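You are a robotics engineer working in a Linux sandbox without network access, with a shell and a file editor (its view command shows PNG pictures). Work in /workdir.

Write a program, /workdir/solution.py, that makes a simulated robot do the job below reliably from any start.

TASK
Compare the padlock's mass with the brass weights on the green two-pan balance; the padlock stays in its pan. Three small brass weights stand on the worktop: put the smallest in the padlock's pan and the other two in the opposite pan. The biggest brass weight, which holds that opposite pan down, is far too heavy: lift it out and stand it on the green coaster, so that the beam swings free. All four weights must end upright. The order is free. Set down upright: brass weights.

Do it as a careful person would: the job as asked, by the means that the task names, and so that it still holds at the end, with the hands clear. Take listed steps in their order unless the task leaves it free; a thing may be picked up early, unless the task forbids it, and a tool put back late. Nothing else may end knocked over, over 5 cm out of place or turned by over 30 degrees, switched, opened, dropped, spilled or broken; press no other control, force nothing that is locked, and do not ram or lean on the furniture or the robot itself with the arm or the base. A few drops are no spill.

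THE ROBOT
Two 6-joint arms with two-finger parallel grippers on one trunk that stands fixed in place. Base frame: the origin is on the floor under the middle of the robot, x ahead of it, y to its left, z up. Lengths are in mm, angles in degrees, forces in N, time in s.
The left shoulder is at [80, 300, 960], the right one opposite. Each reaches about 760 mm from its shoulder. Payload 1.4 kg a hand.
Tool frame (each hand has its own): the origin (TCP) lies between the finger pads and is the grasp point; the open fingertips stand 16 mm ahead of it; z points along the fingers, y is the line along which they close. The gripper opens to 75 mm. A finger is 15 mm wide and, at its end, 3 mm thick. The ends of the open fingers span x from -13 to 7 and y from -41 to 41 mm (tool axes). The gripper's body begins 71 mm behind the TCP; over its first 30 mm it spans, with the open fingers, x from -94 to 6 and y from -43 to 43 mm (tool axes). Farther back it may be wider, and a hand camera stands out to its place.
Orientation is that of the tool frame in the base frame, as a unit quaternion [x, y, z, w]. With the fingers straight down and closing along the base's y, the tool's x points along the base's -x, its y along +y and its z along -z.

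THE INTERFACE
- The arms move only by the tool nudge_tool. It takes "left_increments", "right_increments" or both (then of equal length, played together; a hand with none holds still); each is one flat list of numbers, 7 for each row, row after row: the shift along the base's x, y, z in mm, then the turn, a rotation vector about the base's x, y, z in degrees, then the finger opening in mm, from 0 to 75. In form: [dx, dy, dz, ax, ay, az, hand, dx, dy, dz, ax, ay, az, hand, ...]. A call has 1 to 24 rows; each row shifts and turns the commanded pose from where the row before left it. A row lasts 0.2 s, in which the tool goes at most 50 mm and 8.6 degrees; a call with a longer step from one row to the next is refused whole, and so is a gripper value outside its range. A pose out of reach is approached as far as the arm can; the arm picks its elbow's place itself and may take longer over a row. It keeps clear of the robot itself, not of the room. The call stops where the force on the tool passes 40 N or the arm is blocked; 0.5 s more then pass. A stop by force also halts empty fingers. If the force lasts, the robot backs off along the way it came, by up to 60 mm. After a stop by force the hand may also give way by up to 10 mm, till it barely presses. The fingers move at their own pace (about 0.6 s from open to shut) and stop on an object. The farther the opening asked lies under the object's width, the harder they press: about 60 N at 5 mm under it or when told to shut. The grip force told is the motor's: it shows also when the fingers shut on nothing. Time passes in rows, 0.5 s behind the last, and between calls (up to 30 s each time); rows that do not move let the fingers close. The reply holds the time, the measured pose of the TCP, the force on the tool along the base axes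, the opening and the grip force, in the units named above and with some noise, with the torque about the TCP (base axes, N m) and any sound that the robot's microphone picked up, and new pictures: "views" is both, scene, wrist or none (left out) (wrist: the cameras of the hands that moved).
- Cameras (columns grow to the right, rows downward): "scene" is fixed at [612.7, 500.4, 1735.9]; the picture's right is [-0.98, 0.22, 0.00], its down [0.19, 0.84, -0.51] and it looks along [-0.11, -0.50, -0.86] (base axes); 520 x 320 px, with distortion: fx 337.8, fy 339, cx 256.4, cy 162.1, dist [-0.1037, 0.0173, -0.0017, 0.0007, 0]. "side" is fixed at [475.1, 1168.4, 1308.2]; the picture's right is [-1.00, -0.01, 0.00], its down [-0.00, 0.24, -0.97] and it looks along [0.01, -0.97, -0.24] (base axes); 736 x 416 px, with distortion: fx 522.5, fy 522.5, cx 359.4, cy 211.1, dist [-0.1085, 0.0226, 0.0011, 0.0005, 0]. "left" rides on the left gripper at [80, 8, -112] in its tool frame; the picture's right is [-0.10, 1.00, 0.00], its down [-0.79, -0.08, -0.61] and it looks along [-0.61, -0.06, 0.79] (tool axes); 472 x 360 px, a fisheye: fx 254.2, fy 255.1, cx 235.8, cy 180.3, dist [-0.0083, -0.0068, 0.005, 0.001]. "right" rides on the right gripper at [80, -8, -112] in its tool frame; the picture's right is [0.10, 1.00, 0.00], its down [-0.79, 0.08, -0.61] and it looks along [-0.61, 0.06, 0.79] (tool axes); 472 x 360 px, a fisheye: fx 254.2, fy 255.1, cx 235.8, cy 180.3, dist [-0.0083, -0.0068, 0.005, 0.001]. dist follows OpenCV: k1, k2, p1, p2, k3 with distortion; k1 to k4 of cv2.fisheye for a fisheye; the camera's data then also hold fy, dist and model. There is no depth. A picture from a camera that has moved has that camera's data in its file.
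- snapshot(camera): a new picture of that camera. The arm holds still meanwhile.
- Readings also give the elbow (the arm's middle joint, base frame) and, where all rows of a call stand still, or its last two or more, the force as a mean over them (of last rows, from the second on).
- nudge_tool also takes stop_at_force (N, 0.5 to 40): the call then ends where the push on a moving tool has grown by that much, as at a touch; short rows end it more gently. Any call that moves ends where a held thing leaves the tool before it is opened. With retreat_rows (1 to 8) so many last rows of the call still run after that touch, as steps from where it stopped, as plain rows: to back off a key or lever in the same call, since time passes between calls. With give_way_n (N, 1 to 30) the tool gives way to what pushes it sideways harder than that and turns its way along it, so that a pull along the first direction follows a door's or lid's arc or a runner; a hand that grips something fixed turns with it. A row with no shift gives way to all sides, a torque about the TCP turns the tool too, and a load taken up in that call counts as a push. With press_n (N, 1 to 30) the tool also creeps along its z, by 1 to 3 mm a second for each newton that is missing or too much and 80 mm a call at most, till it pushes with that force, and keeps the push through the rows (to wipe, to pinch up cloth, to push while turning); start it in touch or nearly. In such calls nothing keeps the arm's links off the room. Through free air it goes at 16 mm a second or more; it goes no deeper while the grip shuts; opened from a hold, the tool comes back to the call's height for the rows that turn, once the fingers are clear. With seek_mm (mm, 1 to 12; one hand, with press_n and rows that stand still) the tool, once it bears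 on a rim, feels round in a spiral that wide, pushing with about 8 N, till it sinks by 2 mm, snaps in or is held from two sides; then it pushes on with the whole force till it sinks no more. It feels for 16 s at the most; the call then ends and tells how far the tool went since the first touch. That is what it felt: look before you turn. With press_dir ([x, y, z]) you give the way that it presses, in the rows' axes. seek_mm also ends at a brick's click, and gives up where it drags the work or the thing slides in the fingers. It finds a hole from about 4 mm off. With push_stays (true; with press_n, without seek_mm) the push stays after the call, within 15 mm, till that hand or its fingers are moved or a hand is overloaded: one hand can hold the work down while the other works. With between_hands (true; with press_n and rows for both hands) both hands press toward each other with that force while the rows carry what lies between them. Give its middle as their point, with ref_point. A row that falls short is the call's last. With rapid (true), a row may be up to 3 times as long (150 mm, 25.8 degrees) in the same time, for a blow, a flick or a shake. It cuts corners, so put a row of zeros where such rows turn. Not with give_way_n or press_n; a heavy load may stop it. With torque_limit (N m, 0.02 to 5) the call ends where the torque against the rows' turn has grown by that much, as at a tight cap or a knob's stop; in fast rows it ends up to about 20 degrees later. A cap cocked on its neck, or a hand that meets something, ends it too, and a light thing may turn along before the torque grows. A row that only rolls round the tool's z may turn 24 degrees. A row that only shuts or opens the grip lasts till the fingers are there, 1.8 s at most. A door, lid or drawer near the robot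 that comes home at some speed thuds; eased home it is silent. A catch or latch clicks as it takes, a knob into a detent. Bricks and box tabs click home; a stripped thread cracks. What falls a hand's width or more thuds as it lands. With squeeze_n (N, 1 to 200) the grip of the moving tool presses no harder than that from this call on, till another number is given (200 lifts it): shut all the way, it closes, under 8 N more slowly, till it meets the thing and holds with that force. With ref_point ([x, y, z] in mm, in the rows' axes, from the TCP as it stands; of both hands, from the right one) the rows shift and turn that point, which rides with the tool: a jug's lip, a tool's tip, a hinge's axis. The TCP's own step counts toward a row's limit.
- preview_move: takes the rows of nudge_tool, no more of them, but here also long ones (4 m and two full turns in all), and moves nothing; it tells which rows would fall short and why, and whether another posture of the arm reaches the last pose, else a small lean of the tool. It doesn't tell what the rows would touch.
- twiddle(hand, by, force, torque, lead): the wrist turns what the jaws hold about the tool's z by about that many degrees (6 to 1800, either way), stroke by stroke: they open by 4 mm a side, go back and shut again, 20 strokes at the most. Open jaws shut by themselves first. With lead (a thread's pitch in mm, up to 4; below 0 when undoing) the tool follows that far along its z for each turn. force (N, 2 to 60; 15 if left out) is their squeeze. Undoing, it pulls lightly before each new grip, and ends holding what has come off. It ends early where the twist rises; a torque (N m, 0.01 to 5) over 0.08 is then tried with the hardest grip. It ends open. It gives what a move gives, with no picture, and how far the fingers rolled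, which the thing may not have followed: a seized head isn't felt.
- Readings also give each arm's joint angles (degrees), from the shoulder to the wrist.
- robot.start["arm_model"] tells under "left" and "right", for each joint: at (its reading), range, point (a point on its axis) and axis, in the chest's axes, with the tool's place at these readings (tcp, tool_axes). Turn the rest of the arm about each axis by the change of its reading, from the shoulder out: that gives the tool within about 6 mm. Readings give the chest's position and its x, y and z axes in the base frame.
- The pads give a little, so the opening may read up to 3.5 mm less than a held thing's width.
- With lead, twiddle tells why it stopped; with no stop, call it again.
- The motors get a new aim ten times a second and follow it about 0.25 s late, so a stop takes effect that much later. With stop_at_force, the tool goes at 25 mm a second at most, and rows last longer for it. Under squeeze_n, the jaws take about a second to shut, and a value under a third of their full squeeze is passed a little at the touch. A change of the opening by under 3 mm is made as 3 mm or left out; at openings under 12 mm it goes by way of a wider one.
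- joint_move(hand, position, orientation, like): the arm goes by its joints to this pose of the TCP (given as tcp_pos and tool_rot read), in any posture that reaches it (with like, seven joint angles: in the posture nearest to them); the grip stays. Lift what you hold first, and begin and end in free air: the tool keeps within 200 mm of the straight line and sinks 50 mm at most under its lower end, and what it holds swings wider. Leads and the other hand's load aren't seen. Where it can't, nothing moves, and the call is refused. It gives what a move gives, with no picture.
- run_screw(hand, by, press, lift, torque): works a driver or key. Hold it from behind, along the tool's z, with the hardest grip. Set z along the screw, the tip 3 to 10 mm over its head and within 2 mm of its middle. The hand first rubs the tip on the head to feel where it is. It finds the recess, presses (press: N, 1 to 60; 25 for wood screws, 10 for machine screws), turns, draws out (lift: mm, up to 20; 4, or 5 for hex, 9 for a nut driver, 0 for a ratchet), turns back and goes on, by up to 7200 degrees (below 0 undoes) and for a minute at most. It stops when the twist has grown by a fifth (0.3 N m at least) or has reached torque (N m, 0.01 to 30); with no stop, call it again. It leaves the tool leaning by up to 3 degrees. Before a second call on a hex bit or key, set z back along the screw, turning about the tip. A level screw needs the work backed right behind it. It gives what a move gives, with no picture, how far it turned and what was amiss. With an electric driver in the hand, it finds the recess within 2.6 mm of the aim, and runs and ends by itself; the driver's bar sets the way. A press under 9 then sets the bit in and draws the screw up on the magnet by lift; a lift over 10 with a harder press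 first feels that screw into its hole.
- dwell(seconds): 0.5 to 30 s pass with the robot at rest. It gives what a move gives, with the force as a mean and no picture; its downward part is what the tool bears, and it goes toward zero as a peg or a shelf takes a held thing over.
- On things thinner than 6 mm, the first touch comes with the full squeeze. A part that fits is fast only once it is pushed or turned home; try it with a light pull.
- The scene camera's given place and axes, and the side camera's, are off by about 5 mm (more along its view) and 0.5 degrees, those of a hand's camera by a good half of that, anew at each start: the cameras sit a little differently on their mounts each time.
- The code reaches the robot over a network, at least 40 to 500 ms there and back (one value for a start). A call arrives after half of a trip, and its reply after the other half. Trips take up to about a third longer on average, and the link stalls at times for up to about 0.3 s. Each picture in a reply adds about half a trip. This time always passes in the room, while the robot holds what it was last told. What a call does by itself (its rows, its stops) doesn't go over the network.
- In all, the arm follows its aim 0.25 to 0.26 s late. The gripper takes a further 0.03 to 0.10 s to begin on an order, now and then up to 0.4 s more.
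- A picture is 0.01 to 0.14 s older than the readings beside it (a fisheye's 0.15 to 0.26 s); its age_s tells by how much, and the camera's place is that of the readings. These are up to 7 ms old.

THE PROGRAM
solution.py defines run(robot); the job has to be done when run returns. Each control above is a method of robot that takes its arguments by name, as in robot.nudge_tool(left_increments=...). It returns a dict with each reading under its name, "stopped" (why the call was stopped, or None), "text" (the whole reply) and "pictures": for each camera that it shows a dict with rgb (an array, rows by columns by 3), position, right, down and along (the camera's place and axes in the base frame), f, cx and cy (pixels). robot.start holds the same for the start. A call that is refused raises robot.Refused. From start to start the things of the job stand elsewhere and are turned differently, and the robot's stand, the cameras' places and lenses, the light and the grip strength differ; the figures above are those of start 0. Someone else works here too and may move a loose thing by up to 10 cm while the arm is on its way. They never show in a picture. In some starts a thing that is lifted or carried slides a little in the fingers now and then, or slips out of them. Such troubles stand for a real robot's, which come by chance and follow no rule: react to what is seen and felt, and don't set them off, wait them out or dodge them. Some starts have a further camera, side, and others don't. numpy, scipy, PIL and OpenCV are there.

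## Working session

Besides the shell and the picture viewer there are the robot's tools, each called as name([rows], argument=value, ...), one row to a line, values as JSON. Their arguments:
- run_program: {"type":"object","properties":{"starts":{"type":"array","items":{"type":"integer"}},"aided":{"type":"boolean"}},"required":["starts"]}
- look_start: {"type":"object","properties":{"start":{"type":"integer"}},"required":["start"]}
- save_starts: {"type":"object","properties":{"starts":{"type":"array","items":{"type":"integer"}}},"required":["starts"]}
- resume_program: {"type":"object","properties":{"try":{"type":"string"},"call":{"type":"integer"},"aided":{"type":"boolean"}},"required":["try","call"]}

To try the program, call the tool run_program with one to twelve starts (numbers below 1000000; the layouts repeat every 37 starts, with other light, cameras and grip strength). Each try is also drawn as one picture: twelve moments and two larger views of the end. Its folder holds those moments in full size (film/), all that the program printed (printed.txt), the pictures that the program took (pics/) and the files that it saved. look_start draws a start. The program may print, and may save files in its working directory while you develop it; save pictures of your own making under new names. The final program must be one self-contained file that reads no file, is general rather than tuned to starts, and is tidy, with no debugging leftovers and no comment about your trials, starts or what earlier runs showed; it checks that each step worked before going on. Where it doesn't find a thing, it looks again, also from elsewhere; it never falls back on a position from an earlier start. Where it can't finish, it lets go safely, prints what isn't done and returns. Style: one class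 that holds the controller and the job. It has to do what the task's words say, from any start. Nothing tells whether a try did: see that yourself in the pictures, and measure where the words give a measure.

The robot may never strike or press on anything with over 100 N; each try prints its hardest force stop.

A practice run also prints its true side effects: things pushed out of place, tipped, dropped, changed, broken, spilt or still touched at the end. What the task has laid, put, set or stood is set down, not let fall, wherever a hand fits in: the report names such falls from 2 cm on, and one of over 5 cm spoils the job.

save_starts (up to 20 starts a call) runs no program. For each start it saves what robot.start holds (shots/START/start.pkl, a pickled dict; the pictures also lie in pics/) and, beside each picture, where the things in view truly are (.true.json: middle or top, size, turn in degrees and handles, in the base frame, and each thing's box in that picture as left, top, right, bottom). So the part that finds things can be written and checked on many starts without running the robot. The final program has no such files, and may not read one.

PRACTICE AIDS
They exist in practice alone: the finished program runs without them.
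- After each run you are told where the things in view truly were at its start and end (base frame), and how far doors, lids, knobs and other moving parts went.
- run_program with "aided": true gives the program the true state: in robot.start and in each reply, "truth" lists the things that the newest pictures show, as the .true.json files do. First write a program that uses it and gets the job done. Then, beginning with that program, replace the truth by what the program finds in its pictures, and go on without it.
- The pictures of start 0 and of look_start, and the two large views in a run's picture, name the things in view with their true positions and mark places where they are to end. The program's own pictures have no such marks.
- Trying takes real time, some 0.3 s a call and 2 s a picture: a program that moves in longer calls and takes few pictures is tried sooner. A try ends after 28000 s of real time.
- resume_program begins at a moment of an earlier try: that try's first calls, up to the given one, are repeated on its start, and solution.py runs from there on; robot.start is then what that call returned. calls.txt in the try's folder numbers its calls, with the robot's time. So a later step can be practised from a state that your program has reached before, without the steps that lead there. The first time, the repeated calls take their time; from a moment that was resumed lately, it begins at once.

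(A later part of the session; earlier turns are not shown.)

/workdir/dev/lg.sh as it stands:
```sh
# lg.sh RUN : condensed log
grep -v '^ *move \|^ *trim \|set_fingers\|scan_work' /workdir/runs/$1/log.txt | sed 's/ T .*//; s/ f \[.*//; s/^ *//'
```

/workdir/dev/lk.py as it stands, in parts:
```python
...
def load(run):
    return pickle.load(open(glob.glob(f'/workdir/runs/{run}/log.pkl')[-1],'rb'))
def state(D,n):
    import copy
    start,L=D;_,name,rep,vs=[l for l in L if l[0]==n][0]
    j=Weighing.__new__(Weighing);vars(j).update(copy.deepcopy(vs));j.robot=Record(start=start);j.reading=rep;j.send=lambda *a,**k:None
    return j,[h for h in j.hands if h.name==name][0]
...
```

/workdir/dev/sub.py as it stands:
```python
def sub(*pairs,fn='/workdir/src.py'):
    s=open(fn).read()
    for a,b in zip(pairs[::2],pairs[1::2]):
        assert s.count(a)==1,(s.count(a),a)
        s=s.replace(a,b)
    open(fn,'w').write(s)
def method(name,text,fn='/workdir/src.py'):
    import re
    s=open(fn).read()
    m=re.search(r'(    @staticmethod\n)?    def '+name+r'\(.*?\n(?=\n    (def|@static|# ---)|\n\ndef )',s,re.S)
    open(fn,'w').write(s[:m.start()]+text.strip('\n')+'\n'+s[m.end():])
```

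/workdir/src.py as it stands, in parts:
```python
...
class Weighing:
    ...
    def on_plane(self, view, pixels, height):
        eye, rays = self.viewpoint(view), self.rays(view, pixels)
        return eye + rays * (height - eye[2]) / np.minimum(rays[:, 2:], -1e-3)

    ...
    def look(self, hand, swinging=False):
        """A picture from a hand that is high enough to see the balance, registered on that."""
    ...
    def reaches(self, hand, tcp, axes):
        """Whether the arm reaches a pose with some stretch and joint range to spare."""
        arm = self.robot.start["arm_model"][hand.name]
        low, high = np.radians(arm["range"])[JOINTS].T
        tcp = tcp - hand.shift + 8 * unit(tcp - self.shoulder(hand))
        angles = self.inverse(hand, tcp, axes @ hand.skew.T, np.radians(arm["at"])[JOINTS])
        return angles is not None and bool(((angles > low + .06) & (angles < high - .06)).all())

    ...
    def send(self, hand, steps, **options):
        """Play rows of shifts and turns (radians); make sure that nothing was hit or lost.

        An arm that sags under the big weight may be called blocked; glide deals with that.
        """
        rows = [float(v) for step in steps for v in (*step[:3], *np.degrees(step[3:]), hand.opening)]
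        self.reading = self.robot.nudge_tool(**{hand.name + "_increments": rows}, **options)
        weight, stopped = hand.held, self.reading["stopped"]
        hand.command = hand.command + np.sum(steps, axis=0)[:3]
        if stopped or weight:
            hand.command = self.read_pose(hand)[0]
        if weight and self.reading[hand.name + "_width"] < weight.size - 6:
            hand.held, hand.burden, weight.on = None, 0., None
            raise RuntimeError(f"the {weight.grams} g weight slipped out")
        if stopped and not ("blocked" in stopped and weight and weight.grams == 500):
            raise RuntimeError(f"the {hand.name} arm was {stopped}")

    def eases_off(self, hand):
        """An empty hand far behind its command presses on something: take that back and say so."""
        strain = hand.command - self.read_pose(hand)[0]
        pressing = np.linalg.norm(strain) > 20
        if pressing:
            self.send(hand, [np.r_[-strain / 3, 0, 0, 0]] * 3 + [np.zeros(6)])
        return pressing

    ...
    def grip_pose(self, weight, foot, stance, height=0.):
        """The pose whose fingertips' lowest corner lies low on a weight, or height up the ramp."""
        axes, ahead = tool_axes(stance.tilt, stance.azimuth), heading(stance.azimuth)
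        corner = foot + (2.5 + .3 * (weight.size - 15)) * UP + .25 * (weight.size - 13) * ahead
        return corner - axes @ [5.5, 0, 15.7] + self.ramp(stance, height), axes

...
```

```bash
cd /workdir && python3 - <<'E'
import sys; sys.path.insert(0,'dev')
from sub import *
sub("""        if stopped or weight:
            hand.command""","""        if stopped:
            hand.command""")
sub("pressing = np.linalg.norm(strain) > 20","pressing = not hand.held and np.linalg.norm(strain) > 20")
E
grep -n 'slipped' runs/021_start68/log.txt | head; sh dev/lg.sh 021_start68 | grep -n 'plan 100' ; awk '/plan 100/{c++} c>=1 && c<=2' runs/021_start68/log.txt | grep -v '^ *move \|^ *trim ' | cut -c1-190 | head -120
```

```text
250:  !! move RuntimeError('the 100 g weight slipped out')
251: !! put RuntimeError('the 100 g weight slipped out')
293: !! lift RuntimeError('the 100 g weight slipped out')
155:plan 100 right t56 az-7 sl0.5 m11.8 right pan bal[690.7 -60.  0. -15.6]
189:plan 100 right t56 az-3 sl0.5 m11.8 right pan bal[690.7 -60.  0. -15.7]
219:plan 100 right t56 az-10 sl0.5 m11.8 right pan bal[690.7 -60.  0. -15.6]
285:plan 100 right t48 az-10 sl0.5 m11.8 right pan bal[690.7 -60.  0. -15.6]
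301:plan 100 right t56 az-10 sl0.5 m11.8 right pan bal[690.7 -60.  0. -15.7]
317:plan 100 right t40 az-10 sl0.5 m11.8 right pan bal[690.7 -60.  0. -15.7]
plan 100 right t56 az-7 sl0.5 m11.8 right pan bal[690.7 -60.  0. -15.6]
approach right 100
  #102 199s glide l 23 [369.3 349.1 1055.9] w 29.5 f [3. 0. 2.] 
 #103 201s set_fingers r 2 [370.7 -350.4 1052.3] w 48.2 f [-2. 0. -2.] 
  #104 204s glide r 9 [497.3 -355.6 1001.2] w 48.2 f [-0. -1. 2.] 
 glance #105 r T 20:654,57,980,0 100:534,-349,900,0 50:528,-71,900,0 500:575,217,905,0
 look #105 r True 0.47/2 sh[11.3 -15.3 -7.9] sk[-1.2 3.4 -0.1] sw-15.6
 scan_worktop [0.99] 500:coaster[579. 211.3] 20:left pan[663.6 46.3] 100:worktop[546.8 -364.7] 50:worktop[535.6 -82.5] c[578.1 210.2]
 track True [0.99] 100 [546.8 -364.7] shz-7.9
  #106 207s glide r 8 [522.2 -360.6 956.8] w 48.2 f [0. 0. 2.] 
 glance #107 r T 20:654,57,980,0 100:534,-349,900,0 50:528,-71,900,0 500:575,217,905,0
 track True [0.78] 100 [547.3 -366. ] shz-8.7
  #108 210s glide r 5 [532.3 -363.  932.6] w 48.2 f [-1. 1. 3.] 
 glance #109 r T 20:654,57,980,0 100:534,-349,900,0 50:528,-71,900,0 500:575,217,905,0
 track True [0.85] 100 [547.3 -365.9] shz-9.4
  #110 213s glide r 5 [539.7 -364.8 920.1] w 48.2 f [-3. 1. 1.] 
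 glance #111 r T 20:654,57,980,0 100:534,-349,900,0 50:528,-71,900,0 500:575,217,905,0
 track True [0.87] 100 [546.6 -365.3] shz-10.2
lift right 100
 #112 215s set_fingers r 2 [540.1 -364.9 919.8] w 24.8 f [-2. 1. 0.] 
  #113 217s glide r 7 [540.3 -365.9 929.6] w 24.8 f [-1. 0. -4.] 
 #114 220s glide r 9 [526.1 -363.3 966.4] w 24.8 f [-0. -0. -5.] 
put right right pan
 glance #115 r T 20:654,57,980,0 100:520,-349,946,0 50:528,-71,900,0 500:575,217,905,0
 measure_hold [0.82] [12.8 0.2 16.5] up56.4
 choose_setting t56 az11 sl0.5 m9.4 [703.2 -179.7]
  #116 224s glide r 22 [563.3 -319.1 1016. ] w 0.0 f [0. -0. 0.] stopped in row 7 (right hand): the held thing left the tool; the commanded pose is now the measured one 
  !! move RuntimeError('the 100 g weight slipped out')
 !! put RuntimeError('the 100 g weight slipped out')
survey 100
  #117 227s glide r 12 [367.5 -350.6 1053.3] w 0.0 f [0. 1. -3.] 
  #118 230s glide l 14 [483.  162.5 1107.8] w 29.5 f [-3. 2. -3.] 
 glance #119 l T 20:654,57,980,0 100:555,-317,900,0 50:528,-71,900,0 500:575,217,905,0
 look #119 l True 0.66/6 sh[2.5 -8.1 -0.3] sk[-2.7 1.7 1.1] sw-15.7
 scan_worktop [0.24, 0.97, 0.96] 500:coaster[579. 211.3] 20:left pan[663.6 46.3] 100:worktop[565. -327.8] 50:worktop[535.9 -83. ] c[578.1 210.2]
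  #120 234s glide l 8 [465.1 178.3 1071.8] w 29.5 f [-3. -0. -2.] 
 glance #121 l T 20:654,57,980,0 100:555,-317,900,0 50:528,-71,900,0 500:575,217,905,0
 look #121 l True 0.61/1 sh[1.5 -10.1  1.5] sk[-2.6 1.3 1.4] sw-15.7
 scan_worktop [0.83, 0.74, 0.97, 0.99] 500:coaster[580.4 209. ] 20:left pan[663.6 46.3] 100:worktop[564.9 -327. ] 50:worktop[535.8 -82.4] c[578.3 208.2]
plan 100 right t56 az-3 sl0.5 m11.8 right pan bal[690.7 -60.  0. -15.7]
approach right 100
  #122 239s glide l 12 [368.6 348.8 1051.1] w 29.5 f [3. 1. 4.] 
 #123 241s set_fingers r 2 [367.6 -351. 1054. ] w 48.2 f [-2. 0. -1.] 
  #124 244s glide r 11 [520.7 -324.7 997.2] w 48.2 f [-0. -0. 2.] 
 glance #125 r T 20:654,57,980,0 100:555,-317,900,0 50:528,-71,900,0 500:575,217,905,0
 look #125 r True 0.53/1 sh[10.3 -15.8 -9.7] sk[-1.5 3.3 0.1] sw-15.7
 scan_worktop [0.97] 500:coaster[580.4 209. ] 20:left pan[663.6 46.3] 100:worktop[563.7 -330.3] 50:worktop[535.8 -82.4] c[578.3 208.2]
 track True [0.98] 100 [566.6 -330.4] shz-8.2
  #126 247s glide r 7 [539.5 -330.5 957.1] w 48.2 f [0. 0. 0.] 
 glance #127 r T 20:654,57,980,0 100:555,-317,900,0 50:528,-71,900,0 500:575,217,905,0
 track True [0.84] 100 [567.1 -332.9] shz-9.0
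  #128 250s glide r 5 [551.2 -331.1 929.6] w 48.2 f [-4. 1. 0.] 
 glance #129 r T 20:654,57,980,0 100:555,-317,900,0 50:528,-71,900,0 500:575,217,905,0
 track True [0.86] 100 [567.2 -332.7] shz-9.7
  #130 252s glide r 5 [559.4 -331.4 920.5] w 48.2 f [-3. 1. 0.] 
 glance #131 r T 20:654,57,980,0 100:555,-317,900,0 50:528,-71,900,0 500:575,217,905,0
 track True [0.83] 100 [566.5 -332.6] shz-10.4
lift right 100
 #132 255s set_fingers r 2 [560.6 -331.8 920.7] w 24.5 f [-4. 1. 1.] 
  #133 257s glide r 7 [560.9 -332.  930.8] w 24.5 f [-0. -0. -3.] 
 #134 259s glide r 9 [545.2 -329.2 977.7] w 0.0 f [0. 0. -3.] stopped in row 8 (right hand): the held thing left the tool; the commanded pose is now the measured one 
 !! lift RuntimeError('the 100 g weight slipped out')
 #135 262s glide r 12 [510.3 -328.1 1039.5] w 0.0 f [-0. -1. -2.] 
 #136 263s glide r 4 [510.1 -327.3 1048. ] w 0.0 f [2. -1. -2.] 
survey 100
  #137 266s glide r 10 [369.6 -348.7 1051.6] w 0.0 f [-1. -1. -2.] 
  #138 270s glide l 14 [481.  160.7 1108.8] w 29.5 f [-2. 1. -1.] 
 glance #139 l T 20:654,57,980,0 100:566,-373,891,125 50:528,-71,900,0 500:575,217,905,0
 look #139 l True 0.66/6 sh[2.9 -8.1 -0.6] sk[-2.8 1.8 1. ] sw-15.6
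 scan_worktop [0.24, 1.0, 0.7] 500:coaster[580.4 209. ] 20:left pan[663.6 46.3] 100:worktop[581.3 -394.9] 50:worktop[535.8 -82.9] c[578.3 208.2]
  #140 274s glide l 8 [465.6 178.9 1068.9] w 29.5 f [-4. 0. -3.] 
 glance #141 l T 20:654,57,980,0 100:566,-373,891,125 50:528,-71,900,0 500:575,217,905,0
 look #141 l True 0.6/1 sh[1.4 -10.5  1.4] sk[-2.5 1.3 1.3] sw-15.6
 scan_worktop [0.83, 0.7, 0.97, 0.72] 500:coaster[580.1 208.6] 20:left pan[663.6 46.3] 100:worktop[580.9 -393. ] 50:worktop[535.8 -82.3] c[578.2 207.8]
```

```bash
cd /workdir && awk '/^inspect/{c++} c>=1' runs/021_start70/log.txt | grep -v '^ *move \|^ *trim ' | cut -c1-170 | head -60
```

```text
inspect 
  #136 266s glide r 19 [370.2 -350.5 1054.9] w 34.9 f [2. 0. 2.] 
  #137 269s glide l 14 [485.2 162. 1110.3] w 29.6 f [-4. 2. -3.] 
 glance #138 l T 20:658,108,996,0 100:694,-120,996,0 50:656,-106,996,0 500:560,245,905,0
 look #138 l True 0.65/6 sh[-12.7  2.4 -2. ] sk[-3.3 2.4 -1.1] sw0.1
 scan_worktop [0.17] 500:coaster[550.9 248.9] 20:left pan[651.3 108.2] 100:right pan[687.7 -117.3] 50:right pan[648.1 -103.3] c[552.6 250.6]
 track None [] 500 [550.9 248.9] shz-2.0
  #139 273s glide l 8 [517.8  57.4 1119.8] w 29.6 f [-5. 4. -4.] 
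 glance #140 l T 20:658,108,996,0 100:694,-120,996,0 50:656,-106,996,0 500:560,245,905,0
 look #140 l True 0.61/6 sh[-11.9  2.2 -4.1] sk[-3.4 0.9 -0.1] sw0.3
 scan_worktop [] 500:coaster[550.9 248.9] 20:left pan[651.3 108.2] 100:right pan[687.7 -117.3] 50:right pan[648.1 -103.3] c[552.6 250.6]
 track None [] 500 [550.9 248.9] shz-4.1
  #141 279s glide l 15 [540.  299.9 1110. ] w 29.6 f [-6. -1. -6.] 
 glance #142 l T 20:658,108,996,0 100:694,-120,996,0 50:656,-106,996,0 500:560,245,905,0
 look #142 l True 0.63/6 sh[-16.6  2.8 -5.2] sk[-1.9 2.4 -2.1] sw0.0
 scan_worktop [0.42] 500:coaster[550.9 248.9] 20:left pan[651.3 108.2] 100:right pan[687.7 -117.3] 50:right pan[648.1 -103.3] c[552.6 250.6]
 track None [] 500 [550.9 248.9] shz-5.2
 !! inspect RuntimeError("the beam isn't seen to hang free with the big weight on the coaster")
survey 500
  #143 283s glide l 10 [478.6 160.2 1109. ] w 29.6 f [4. -1. 2.] 
 glance #144 l T 20:658,108,996,0 100:694,-120,996,0 50:656,-106,996,0 500:560,245,905,0
 look #144 l True 0.66/6 sh[-12.7  2.7 -2.5] sk[-3.1 2.4 -1.1] sw0.2
 scan_worktop [0.54] 500:None 20:None 100:None 50:None c[552.6 250.6]
 find_in_pan False [0.3] 500 [550.9 248.9]
 find_in_pan False [0.54] 20 [651.3 108.2]
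 find_in_pan False [0.4] 100 [687.7 -117.3]
 find_in_pan True [0.61] 50 [641.9 105.8]
  #145 287s glide l 8 [466.  179.5 1069.7] w 29.6 f [-5. 1. -4.] 
 glance #146 l T 20:658,108,996,0 100:694,-120,996,0 50:656,-106,996,0 500:560,245,905,0
 look #146 l True 0.6/1 sh[-13.3  1.2  0.5] sk[-3.3 2. -0.9] sw0.2
 scan_worktop [0.86, 0.74] 500:coaster[550. 247.6] 20:None 100:None 50:left pan[641.9 105.8] c[550.2 249.7]
  #147 291s glide l 12 [369.2 351.1 1052.1] w 29.6 f [4. 0. 2.] 
  #148 294s glide r 14 [480.8 -160.7 1109.4] w 34.9 f [-4. -2. -4.] 
 glance #149 r T 20:658,108,996,0 100:694,-120,996,0 50:656,-106,996,0 500:560,245,905,0
 look #149 r True 0.71/6 sh[-10.6  1.1 -4.5] sk[2.5 2.2 -5.2] sw-0.0
 scan_worktop [0.83, 0.8] 500:coaster[550.7 247. ] 20:None 100:None 50:left pan[641.9 105.8] c[554. 253.]
 find_in_pan False [0.49] 20 [651.3 108.2]
 find_in_pan False [0.49] 100 [687.7 -117.3]
  #150 298s glide r 8 [464.1 -179.2 1069.2] w 34.9 f [-5. -0. -3.] 
 glance #151 r T 20:658,108,996,0 100:694,-120,996,0 50:656,-106,996,0 500:560,245,905,0
 look #151 r True 0.68/1 sh[-12.1  1.6 -1.6] sk[2.5 1.9 -5.4] sw-0.0
 scan_worktop [0.81, 0.81] 500:coaster[550.8 246.2] 20:None 100:None 50:left pan[641.9 105.8] c[554.4 252.5]
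survey 20
  #152 303s glide r 12 [368.8 -349.2 1050.4] w 34.9 f [3. 0. 2.] 
  #153 306s glide l 14 [479.2 158.9 1107.7] w 29.6 f [-3. 1. -2.] 
 glance #154 l T 20:658,108,996,0 100:694,-120,996,0 50:656,-106,996,0 500:560,245,905,0
 look #154 l True 0.65/6 sh[-13.  2.6 -1.3] sk[-3.3 2.5 -1.1] sw0.4
 scan_worktop [0.3] 500:coaster[550.8 246.2] 20:None 100:None 50:left pan[641.9 105.8] c[554.4 252.5]
 find_in_pan False [0.39] 20 [651.3 108.2]
 find_in_pan False [0.44] 100 [687.7 -117.3]
  #155 310s glide l 8 [465.8 178.9 1071.5] w 29.6 f [-5. 1. -4.] 
 glance #156 l T 20:658,108,996,0 100:694,-120,996,0 50:656,-106,996,0 500:560,245,905,0
 look #156 l True 0.61/1 sh[-14.1  0.6  1.4] sk[-3.3 2.1 -0.9] sw0.4
 scan_worktop [0.86, 0.77] 500:coaster[550. 248.] 20:None 100:None 50:left pan[641.9 105.8] c[549.3 250. ]
  #157 314s glide l 12 [370.5 352.1 1052.1] w 29.6 f [2. -1. 1.] 
  #158 318s glide r 14 [482.4 -161.2 1110.5] w 34.9 f [-3. -0. -2.] 
 glance #159 r T 20:658,108,996,0 100:694,-120,996,0 50:656,-106,996,0 500:560,245,905,0
 look #159 r True 0.69/6 sh[-11.1  0.8 -4. ] sk[2.5 2.4 -5.2] sw-0.1
 scan_worktop [0.79, 0.76] 500:coaster[550.9 247. ] 20:None 100:None 50:left pan[641.9 105.8] c[554.3 253.1]
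 find_in_pan True [0.58] 20 [648.2 -100.1]
```

```bash
cd /workdir && sh dev/lg.sh 021_start98 | grep -n '^plan\|^!! \(approach\|lift\|inspect\|put\|survey\)\|^put\|^inspect\|^survey\|find_in_pan' | cut -c1-150
```

```text
3:survey 500
15:find_in_pan True [0.71] 500 [693.9 -84.9]
19:plan 500 right t72 az7 sl0.5 m10.1 coaster bal[673.4 14.1  0.  15.8]
46:put right coaster
73:!! put RuntimeError("the right hand doesn't get where it is sent")
74:plan 20 left t52 az-20 sl0.5 m11.8 left pan bal[673.4 14.1  0. -16. ]
99:put left left pan
127:plan 100 right t56 az24 sl0.5 m11.8 right pan bal[673.4 14.1  0. -15.6]
149:put right right pan
176:plan 50 right t52 az54 sl0.5 m1.6 right pan bal[673.4 14.1  0. -15.9]
186:!! approach RuntimeError('the 50 g weight is not where it was')
188:survey 50
196:plan 50 right t44 az7 sl0.5 m11.8 right pan bal[673.4 14.1  0. -15.8]
215:put right right pan
238:!! put RuntimeError("the right hand doesn't get where it is sent")
239:inspect 
254:!! inspect RuntimeError("the beam isn't seen to hang free with the big weight on the coaster")
256:survey 500
261:find_in_pan False [0.31] 500 [536.6 247.3]
262:find_in_pan False [0.44] 20 [650.7 119.5]
263:find_in_pan False [0.46] 100 [689.2 -105. ]
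264:find_in_pan False [0.44] 50 [648.4 -91.8]
272:find_in_pan True [0.76] 20 [646.7 -87. ]
273:find_in_pan True [0.63] 100 [688.3 -105.4]
274:find_in_pan True [0.56] 50 [645.7 -90.3]
278:plan 20 left t72 az-33 sl1.2 m-0.8 left pan bal[673.4 14.1  0.  -0.3]
285:find_in_pan False [0.37] 20 [646.7 -87. ]
286:!! approach RuntimeError('the 20 g weight is not where it was')
287:survey 20
291:find_in_pan False [0.53] 20 [646.7 -87. ]
299:find_in_pan True [0.61] 20 [648.8 -86.4]
303:plan 20 left t72 az-33 sl1.2 m-1.8 left pan bal[673.4 14.1  0.  -0.2]
323:!! lift RuntimeError("the fingers didn't close on the 20 g weight")
326:survey 20
330:find_in_pan False [0.47] 20 [648.8 -86.4]
338:find_in_pan True [0.58] 20 [689.7 -112. ]
342:plan 20 right t60 az5 sl0.5 m-2.7 left pan bal[673.4 14.1  0.  -0.3]
361:!! lift RuntimeError("the fingers didn't close on the 20 g weight")
364:survey 20
369:find_in_pan False [0.53] 20 [689.7 -112. ]
377:find_in_pan True [0.7] 20 [715. -97.7]
381:plan 20 right t68 az17 sl0.5 m-1.0 left pan bal[673.4 14.1  0.  0.2]
417:!! approach RuntimeError("the fingers don't get round the 20 g weight")
419:plan 20 right t68 az17 sl0.5 m-1.0 left pan bal[673.4 14.1  0.  0.2]
440:put right left pan
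481:!! put RuntimeError("the right hand doesn't get where it is sent")
482:inspect 
487:!! inspect RuntimeError("the right hand doesn't get where it is sent")
```

```bash
cd /workdir && cat dev/off4.py; python3 -c "
import pickle,numpy as np
np.set_printoptions(precision=1,suppress=True,linewidth=200)
a,c,s=pickle.load(open('runs/021_start110/sends.pkl','rb'))
for k,v in a['right'].items(): print(k,np.array(v).tolist())
"; cat dev/lk.py
```

```text
import sys,pickle,json,glob,time,numpy as np
sys.path.insert(0,'.');from src import *
np.set_printoptions(precision=0,suppress=True,linewidth=170)
class R: pass
for s in map(int,sys.argv[1:]) if sys.argv[1:] else range(37):
    r=R();r.start=pickle.load(open(f'shots/{s}/start.pkl','rb'));j=Weighing(r);T={};t0=time.time()
    for f in glob.glob(f'shots/{s}/pics/*.true.json'):
        for t in json.load(open(f))['things']:
            if 'size' in t and 'centre' in t: T[t['name']]=np.array(t['centre'][:2])
    j.balance=np.r_[T['two-pan balance'],0,16];j.coaster=T['green coaster'];j.padlock=Record(on='left pan',place=j.pan('left pan')[:2]+[15,-3],yaw=0)
    for w in j.weights:
        w.place=T.get(f'{w.grams} g brass weight');w.on='worktop' if w.grams<500 else 'right pan';w.goal={500:'coaster',20:'left pan'}.get(w.grams,'right pan')
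    o=str(s)
    for k in range(8):
        if not j.undone():break
        w=j.undone()[0]
        try:
            h,g,sup=j.plan(w)
            tcp,axes=j.grip_pose(w,j.foot(w),g);h.hold=(j.foot(w)-tcp)@axes,axes.T;h.held=w;w.on='hand';j.balance[3]=-16
            st=j.choose_setting(h,sup);h.held=None;w.on=sup;w.place=st.place
            o+=f' |{w.grams}{h.name[0]} t{g.tilt} m{g.merit:.0f}>{sup[0]} t{st.tilt:.0f} m{st.merit:.0f}'
        except RuntimeError as e: o+=str(e);break
    print(o,f'{time.time()-t0:.0f}s')
at [0.32, 26.79, 0.0, 93.32, 59.99, 89.65, -0.27]
range [[-148.0, 173.0], [-88.0, 118.0], [0.0, 0.0], [2.0, 175.0], [-88.0, 88.0], [2.0, 178.0], [-118.0, 118.0]]
point [[60.0, -300.0, -40.9], [80.0, -299.9, 0.0], [80.0, -299.9, 0.0], [199.0, -299.2, 235.7], [441.0, -297.8, 164.6], [480.4, -297.7, 90.6], [440.8, -297.7, 55.3]]
axis [[0.0, 0.0, 1.0], [-0.0056, 1.0, 0.0], [0.0, 0.0, 0.0], [-0.0056, 1.0, 0.0], [-0.0056, 1.0, 0.0], [-1.0, -0.0056, 0.0017], [-0.0018, 0.0061, -1.0]]
slides [False, False, False, False, False, False, False]
tcp [396.6, -297.3, -75.6]
tool_axes [[-0.9999, -0.0102, 0.0017], [-0.0102, 0.9999, 0.0061], [-0.0018, 0.0061, -1.0]]
"""lk.py RUN cols scale crop call... : montage of looks with the noted models drawn"""
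import sys,glob,pickle,numpy as np,cv2
sys.path.insert(0,'/workdir');sys.path.insert(0,'/workdir/dev');from src import *;from mont import mont
np.set_printoptions(precision=1,suppress=True,linewidth=170)
def load(run):
    return pickle.load(open(glob.glob(f'/workdir/runs/{run}/log.pkl')[-1],'rb'))
def state(D,n):
    import copy
    start,L=D;_,name,rep,vs=[l for l in L if l[0]==n][0]
    j=Weighing.__new__(Weighing);vars(j).update(copy.deepcopy(vs));j.robot=Record(start=start);j.reading=rep;j.send=lambda *a,**k:None
    return j,[h for h in j.hands if h.name==name][0]
def pic(j,v,sols,S,box=None):
    im=cv2.resize(np.clip(v.rgb[:,:,::-1],0,255).astype(np.uint8),None,fx=S,fy=S,interpolation=cv2.INTER_CUBIC)
    for sol in sols:
        for p in j.trace(v,[sol],j.outline(v,[sol],3))[1]: cv2.circle(im,tuple(((p+.5)*S).astype(int)),1,(0,255,0),-1)
    im=im[::-1,::-1]
    if box: im=im[int(box[1]*S):int(box[3]*S),int(box[0]*S):int(box[2]*S)]
    return im.copy()
if __name__=='__main__':
    D=load(sys.argv[1]);S=float(sys.argv[3]);box=eval(sys.argv[4]);ims=[]
    for n in map(int,sys.argv[5:]):
        j,h=state(D,n);v=j.look(h,False)
        sols=j.balance_solids(j.balance)+[moved(weight_solid(w.size),j.foot(w)) for w in j.weights if w.on not in(None,'hand')]
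        if h.held: sols.append(moved(j.load(h),v.origin,v.axes))
        im=pic(j,v,sols,S,box);cv2.putText(im,str(n),(5,18),0,.6,(0,255,255),1);ims.append(im)
    cv2.imwrite('/workdir/dev/m.png',mont(ims,int(sys.argv[2])))
```

```bash
cd /workdir && sh dev/lg.sh 021_start68 | grep -n '^look\|^glance' | sed -n '48,70p' | cut -c1-60 | tr '\n' ';'; python3 dev/lk.py 021_start68 2 1.6 0 139 141 2>&1 | tail -2
```

```text
169:glance #111 r;175:glance #115 r;184:glance #119 l;185:look #119 l True 0.66/6 sh[2.5 -8.1 -0.3] sk[-2.7 1.7 1.;187:glance #121 l;188:look #121 l True 0.61/1 sh[1.5 -10.1  1.5] sk[-2.6 1.3 1;193:glance #125 r;194:look #125 r True 0.53/1 sh[10.3 -15.8 -9.7] sk[-1.5 3.3 ;197:glance #127 r;200:glance #129 r;203:glance #131 r;214:glance #139 l;215:look #139 l True 0.66/6 sh[2.9 -8.1 -0.6] sk[-2.8 1.8 1.;217:glance #141 l;218:look #141 l True 0.6/1 sh[1.4 -10.5  1.4] sk[-2.5 1.3 1.;223:glance #145 r;224:look #145 r True 0.5/1 sh[10.6 -13.7 -9.1] sk[-1.4 3.4 -;230:glance #148 r;231:look #148 r True 0.53/1 sh[10.9 -19.2 -11.2] sk[-1.3 3.5;234:glance #150 r;237:glance #152 r;240:glance #154 r;246:glance #159 r;
```

```bash
cd /workdir && python3 dev/lk.py 021_start68 2 1.5 None 145 148 150 152 2>&1 | tail -2
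```

```text
(no output)
```

View /workdir/dev/m.png

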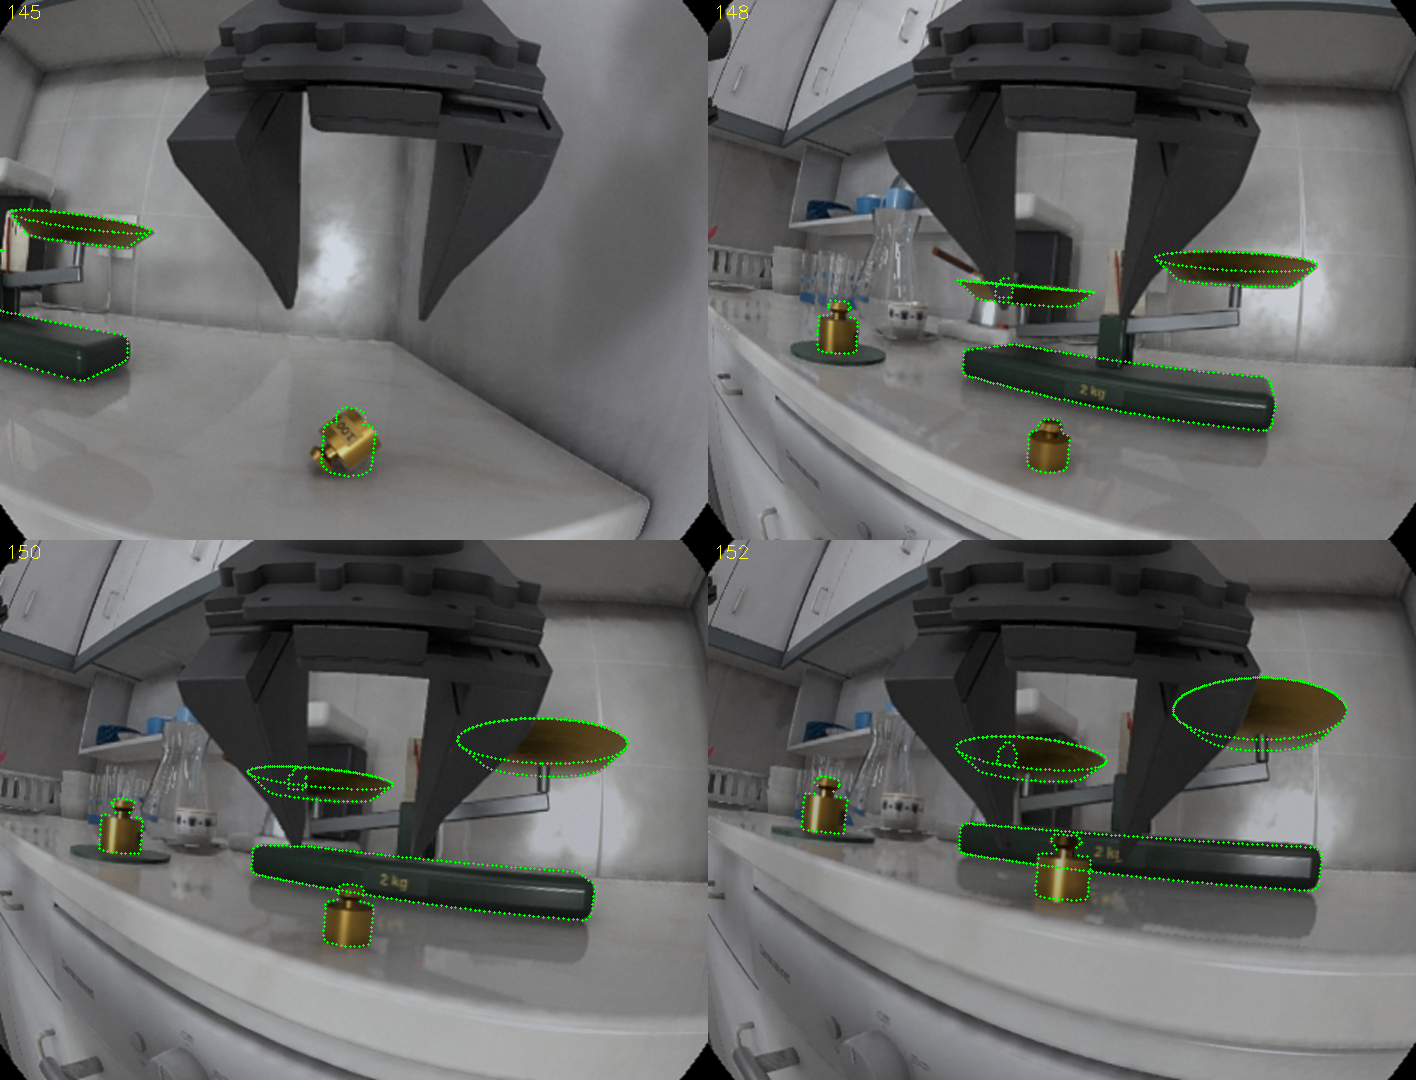

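```bash
cd /workdir && cat > dev/off6.py <<'E'
import sys,pickle,numpy as np
sys.path.insert(0,'.');sys.path.insert(0,'dev');from src import *
import lk
D=lk.load('021_start68');j,h=lk.state(D,145);v=j.look(h)
# wall line in picture 145 (montage pixels are flipped and scaled 1.5)
for p in [(395,343),(520,420),(648,497)]:
    print(j.on_plane(v,[[471-p[0]/1.5,359-p[1]/1.5]],900)[0].round(), j.balance)
for h in j.hands: h.shift[:]=0;h.skew=np.eye(3)
w=j.weights[2];h=j.hands[1]
for x,y in [(520,-300),(560,-300),(600,-300),(640,-300),(540,-150),(580,-150),(540,0),(580,0),(540,100)]:
    foot=np.array([x,y,900.]);radial=np.degrees(np.arctan2(y+300,x-80));o=f'{x},{y} r{np.hypot(x-80,y+300):.0f}:'
    for aside in range(-120,121,20):
        ok=[t for t in range(-32,89,4) if all(j.reaches(h,*j.grip_pose(w,foot,Record(tilt=t,azimuth=radial+aside,slope=.5),H)) for H in (0,80))]
        o+=f' {aside}:'+(f'{ok[0]}..{ok[-1]}' if ok else '-')
    print(o)
E
python3 dev/off6.py
```

```text
[1029. -524.  900.] [690.7 -60.    0.  -15.6]
[ 641. -534.  900.] [690.7 -60.    0.  -15.6]
[ 504. -534.  900.] [690.7 -60.    0.  -15.6]
520,-300 r440: -120:-32..-16 -100:- -80:- -60:28..84 -40:16..88 -20:16..88 0:12..88 20:16..88 40:16..88 60:28..84 80:- 100:- 120:-32..-16
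560,-300 r480: -120:-32..-24 -100:- -80:- -60:40..84 -40:24..88 -20:20..88 0:20..88 20:20..88 40:24..88 60:40..84 80:- 100:- 120:-32..-24
600,-300 r520: -120:- -100:- -80:- -60:52..88 -40:32..88 -20:28..88 0:24..88 20:28..88 40:32..88 60:52..88 80:- 100:- 120:-
640,-300 r560: -120:- -100:- -80:- -60:68..88 -40:44..88 -20:36..88 0:32..88 20:36..88 40:44..88 60:68..88 80:- 100:- 120:-
540,-150 r484: -120:-32..-28 -100:- -80:- -60:40..88 -40:24..88 -20:20..88 0:20..88 20:20..88 40:24..88 60:40..84 80:- 100:- 120:-32..-24
580,-150 r522: -120:- -100:- -80:- -60:52..88 -40:32..88 -20:28..88 0:28..88 20:28..88 40:32..88 60:56..88 80:- 100:- 120:-
540,0 r549: -120:- -100:- -80:- -60:60..88 -40:40..88 -20:32..88 0:32..88 20:32..88 40:40..88 60:64..88 80:- 100:- 120:-
580,0 r583: -120:- -100:- -80:- -60:72..88 -40:48..88 -20:40..88 0:36..88 20:40..88 40:48..88 60:76..88 80:- 100:- 120:-
540,100 r610: -120:- -100:- -80:- -60:76..88 -40:52..88 -20:44..88 0:44..88 20:44..88 40:56..88 60:84..88 80:- 100:- 120:-
```

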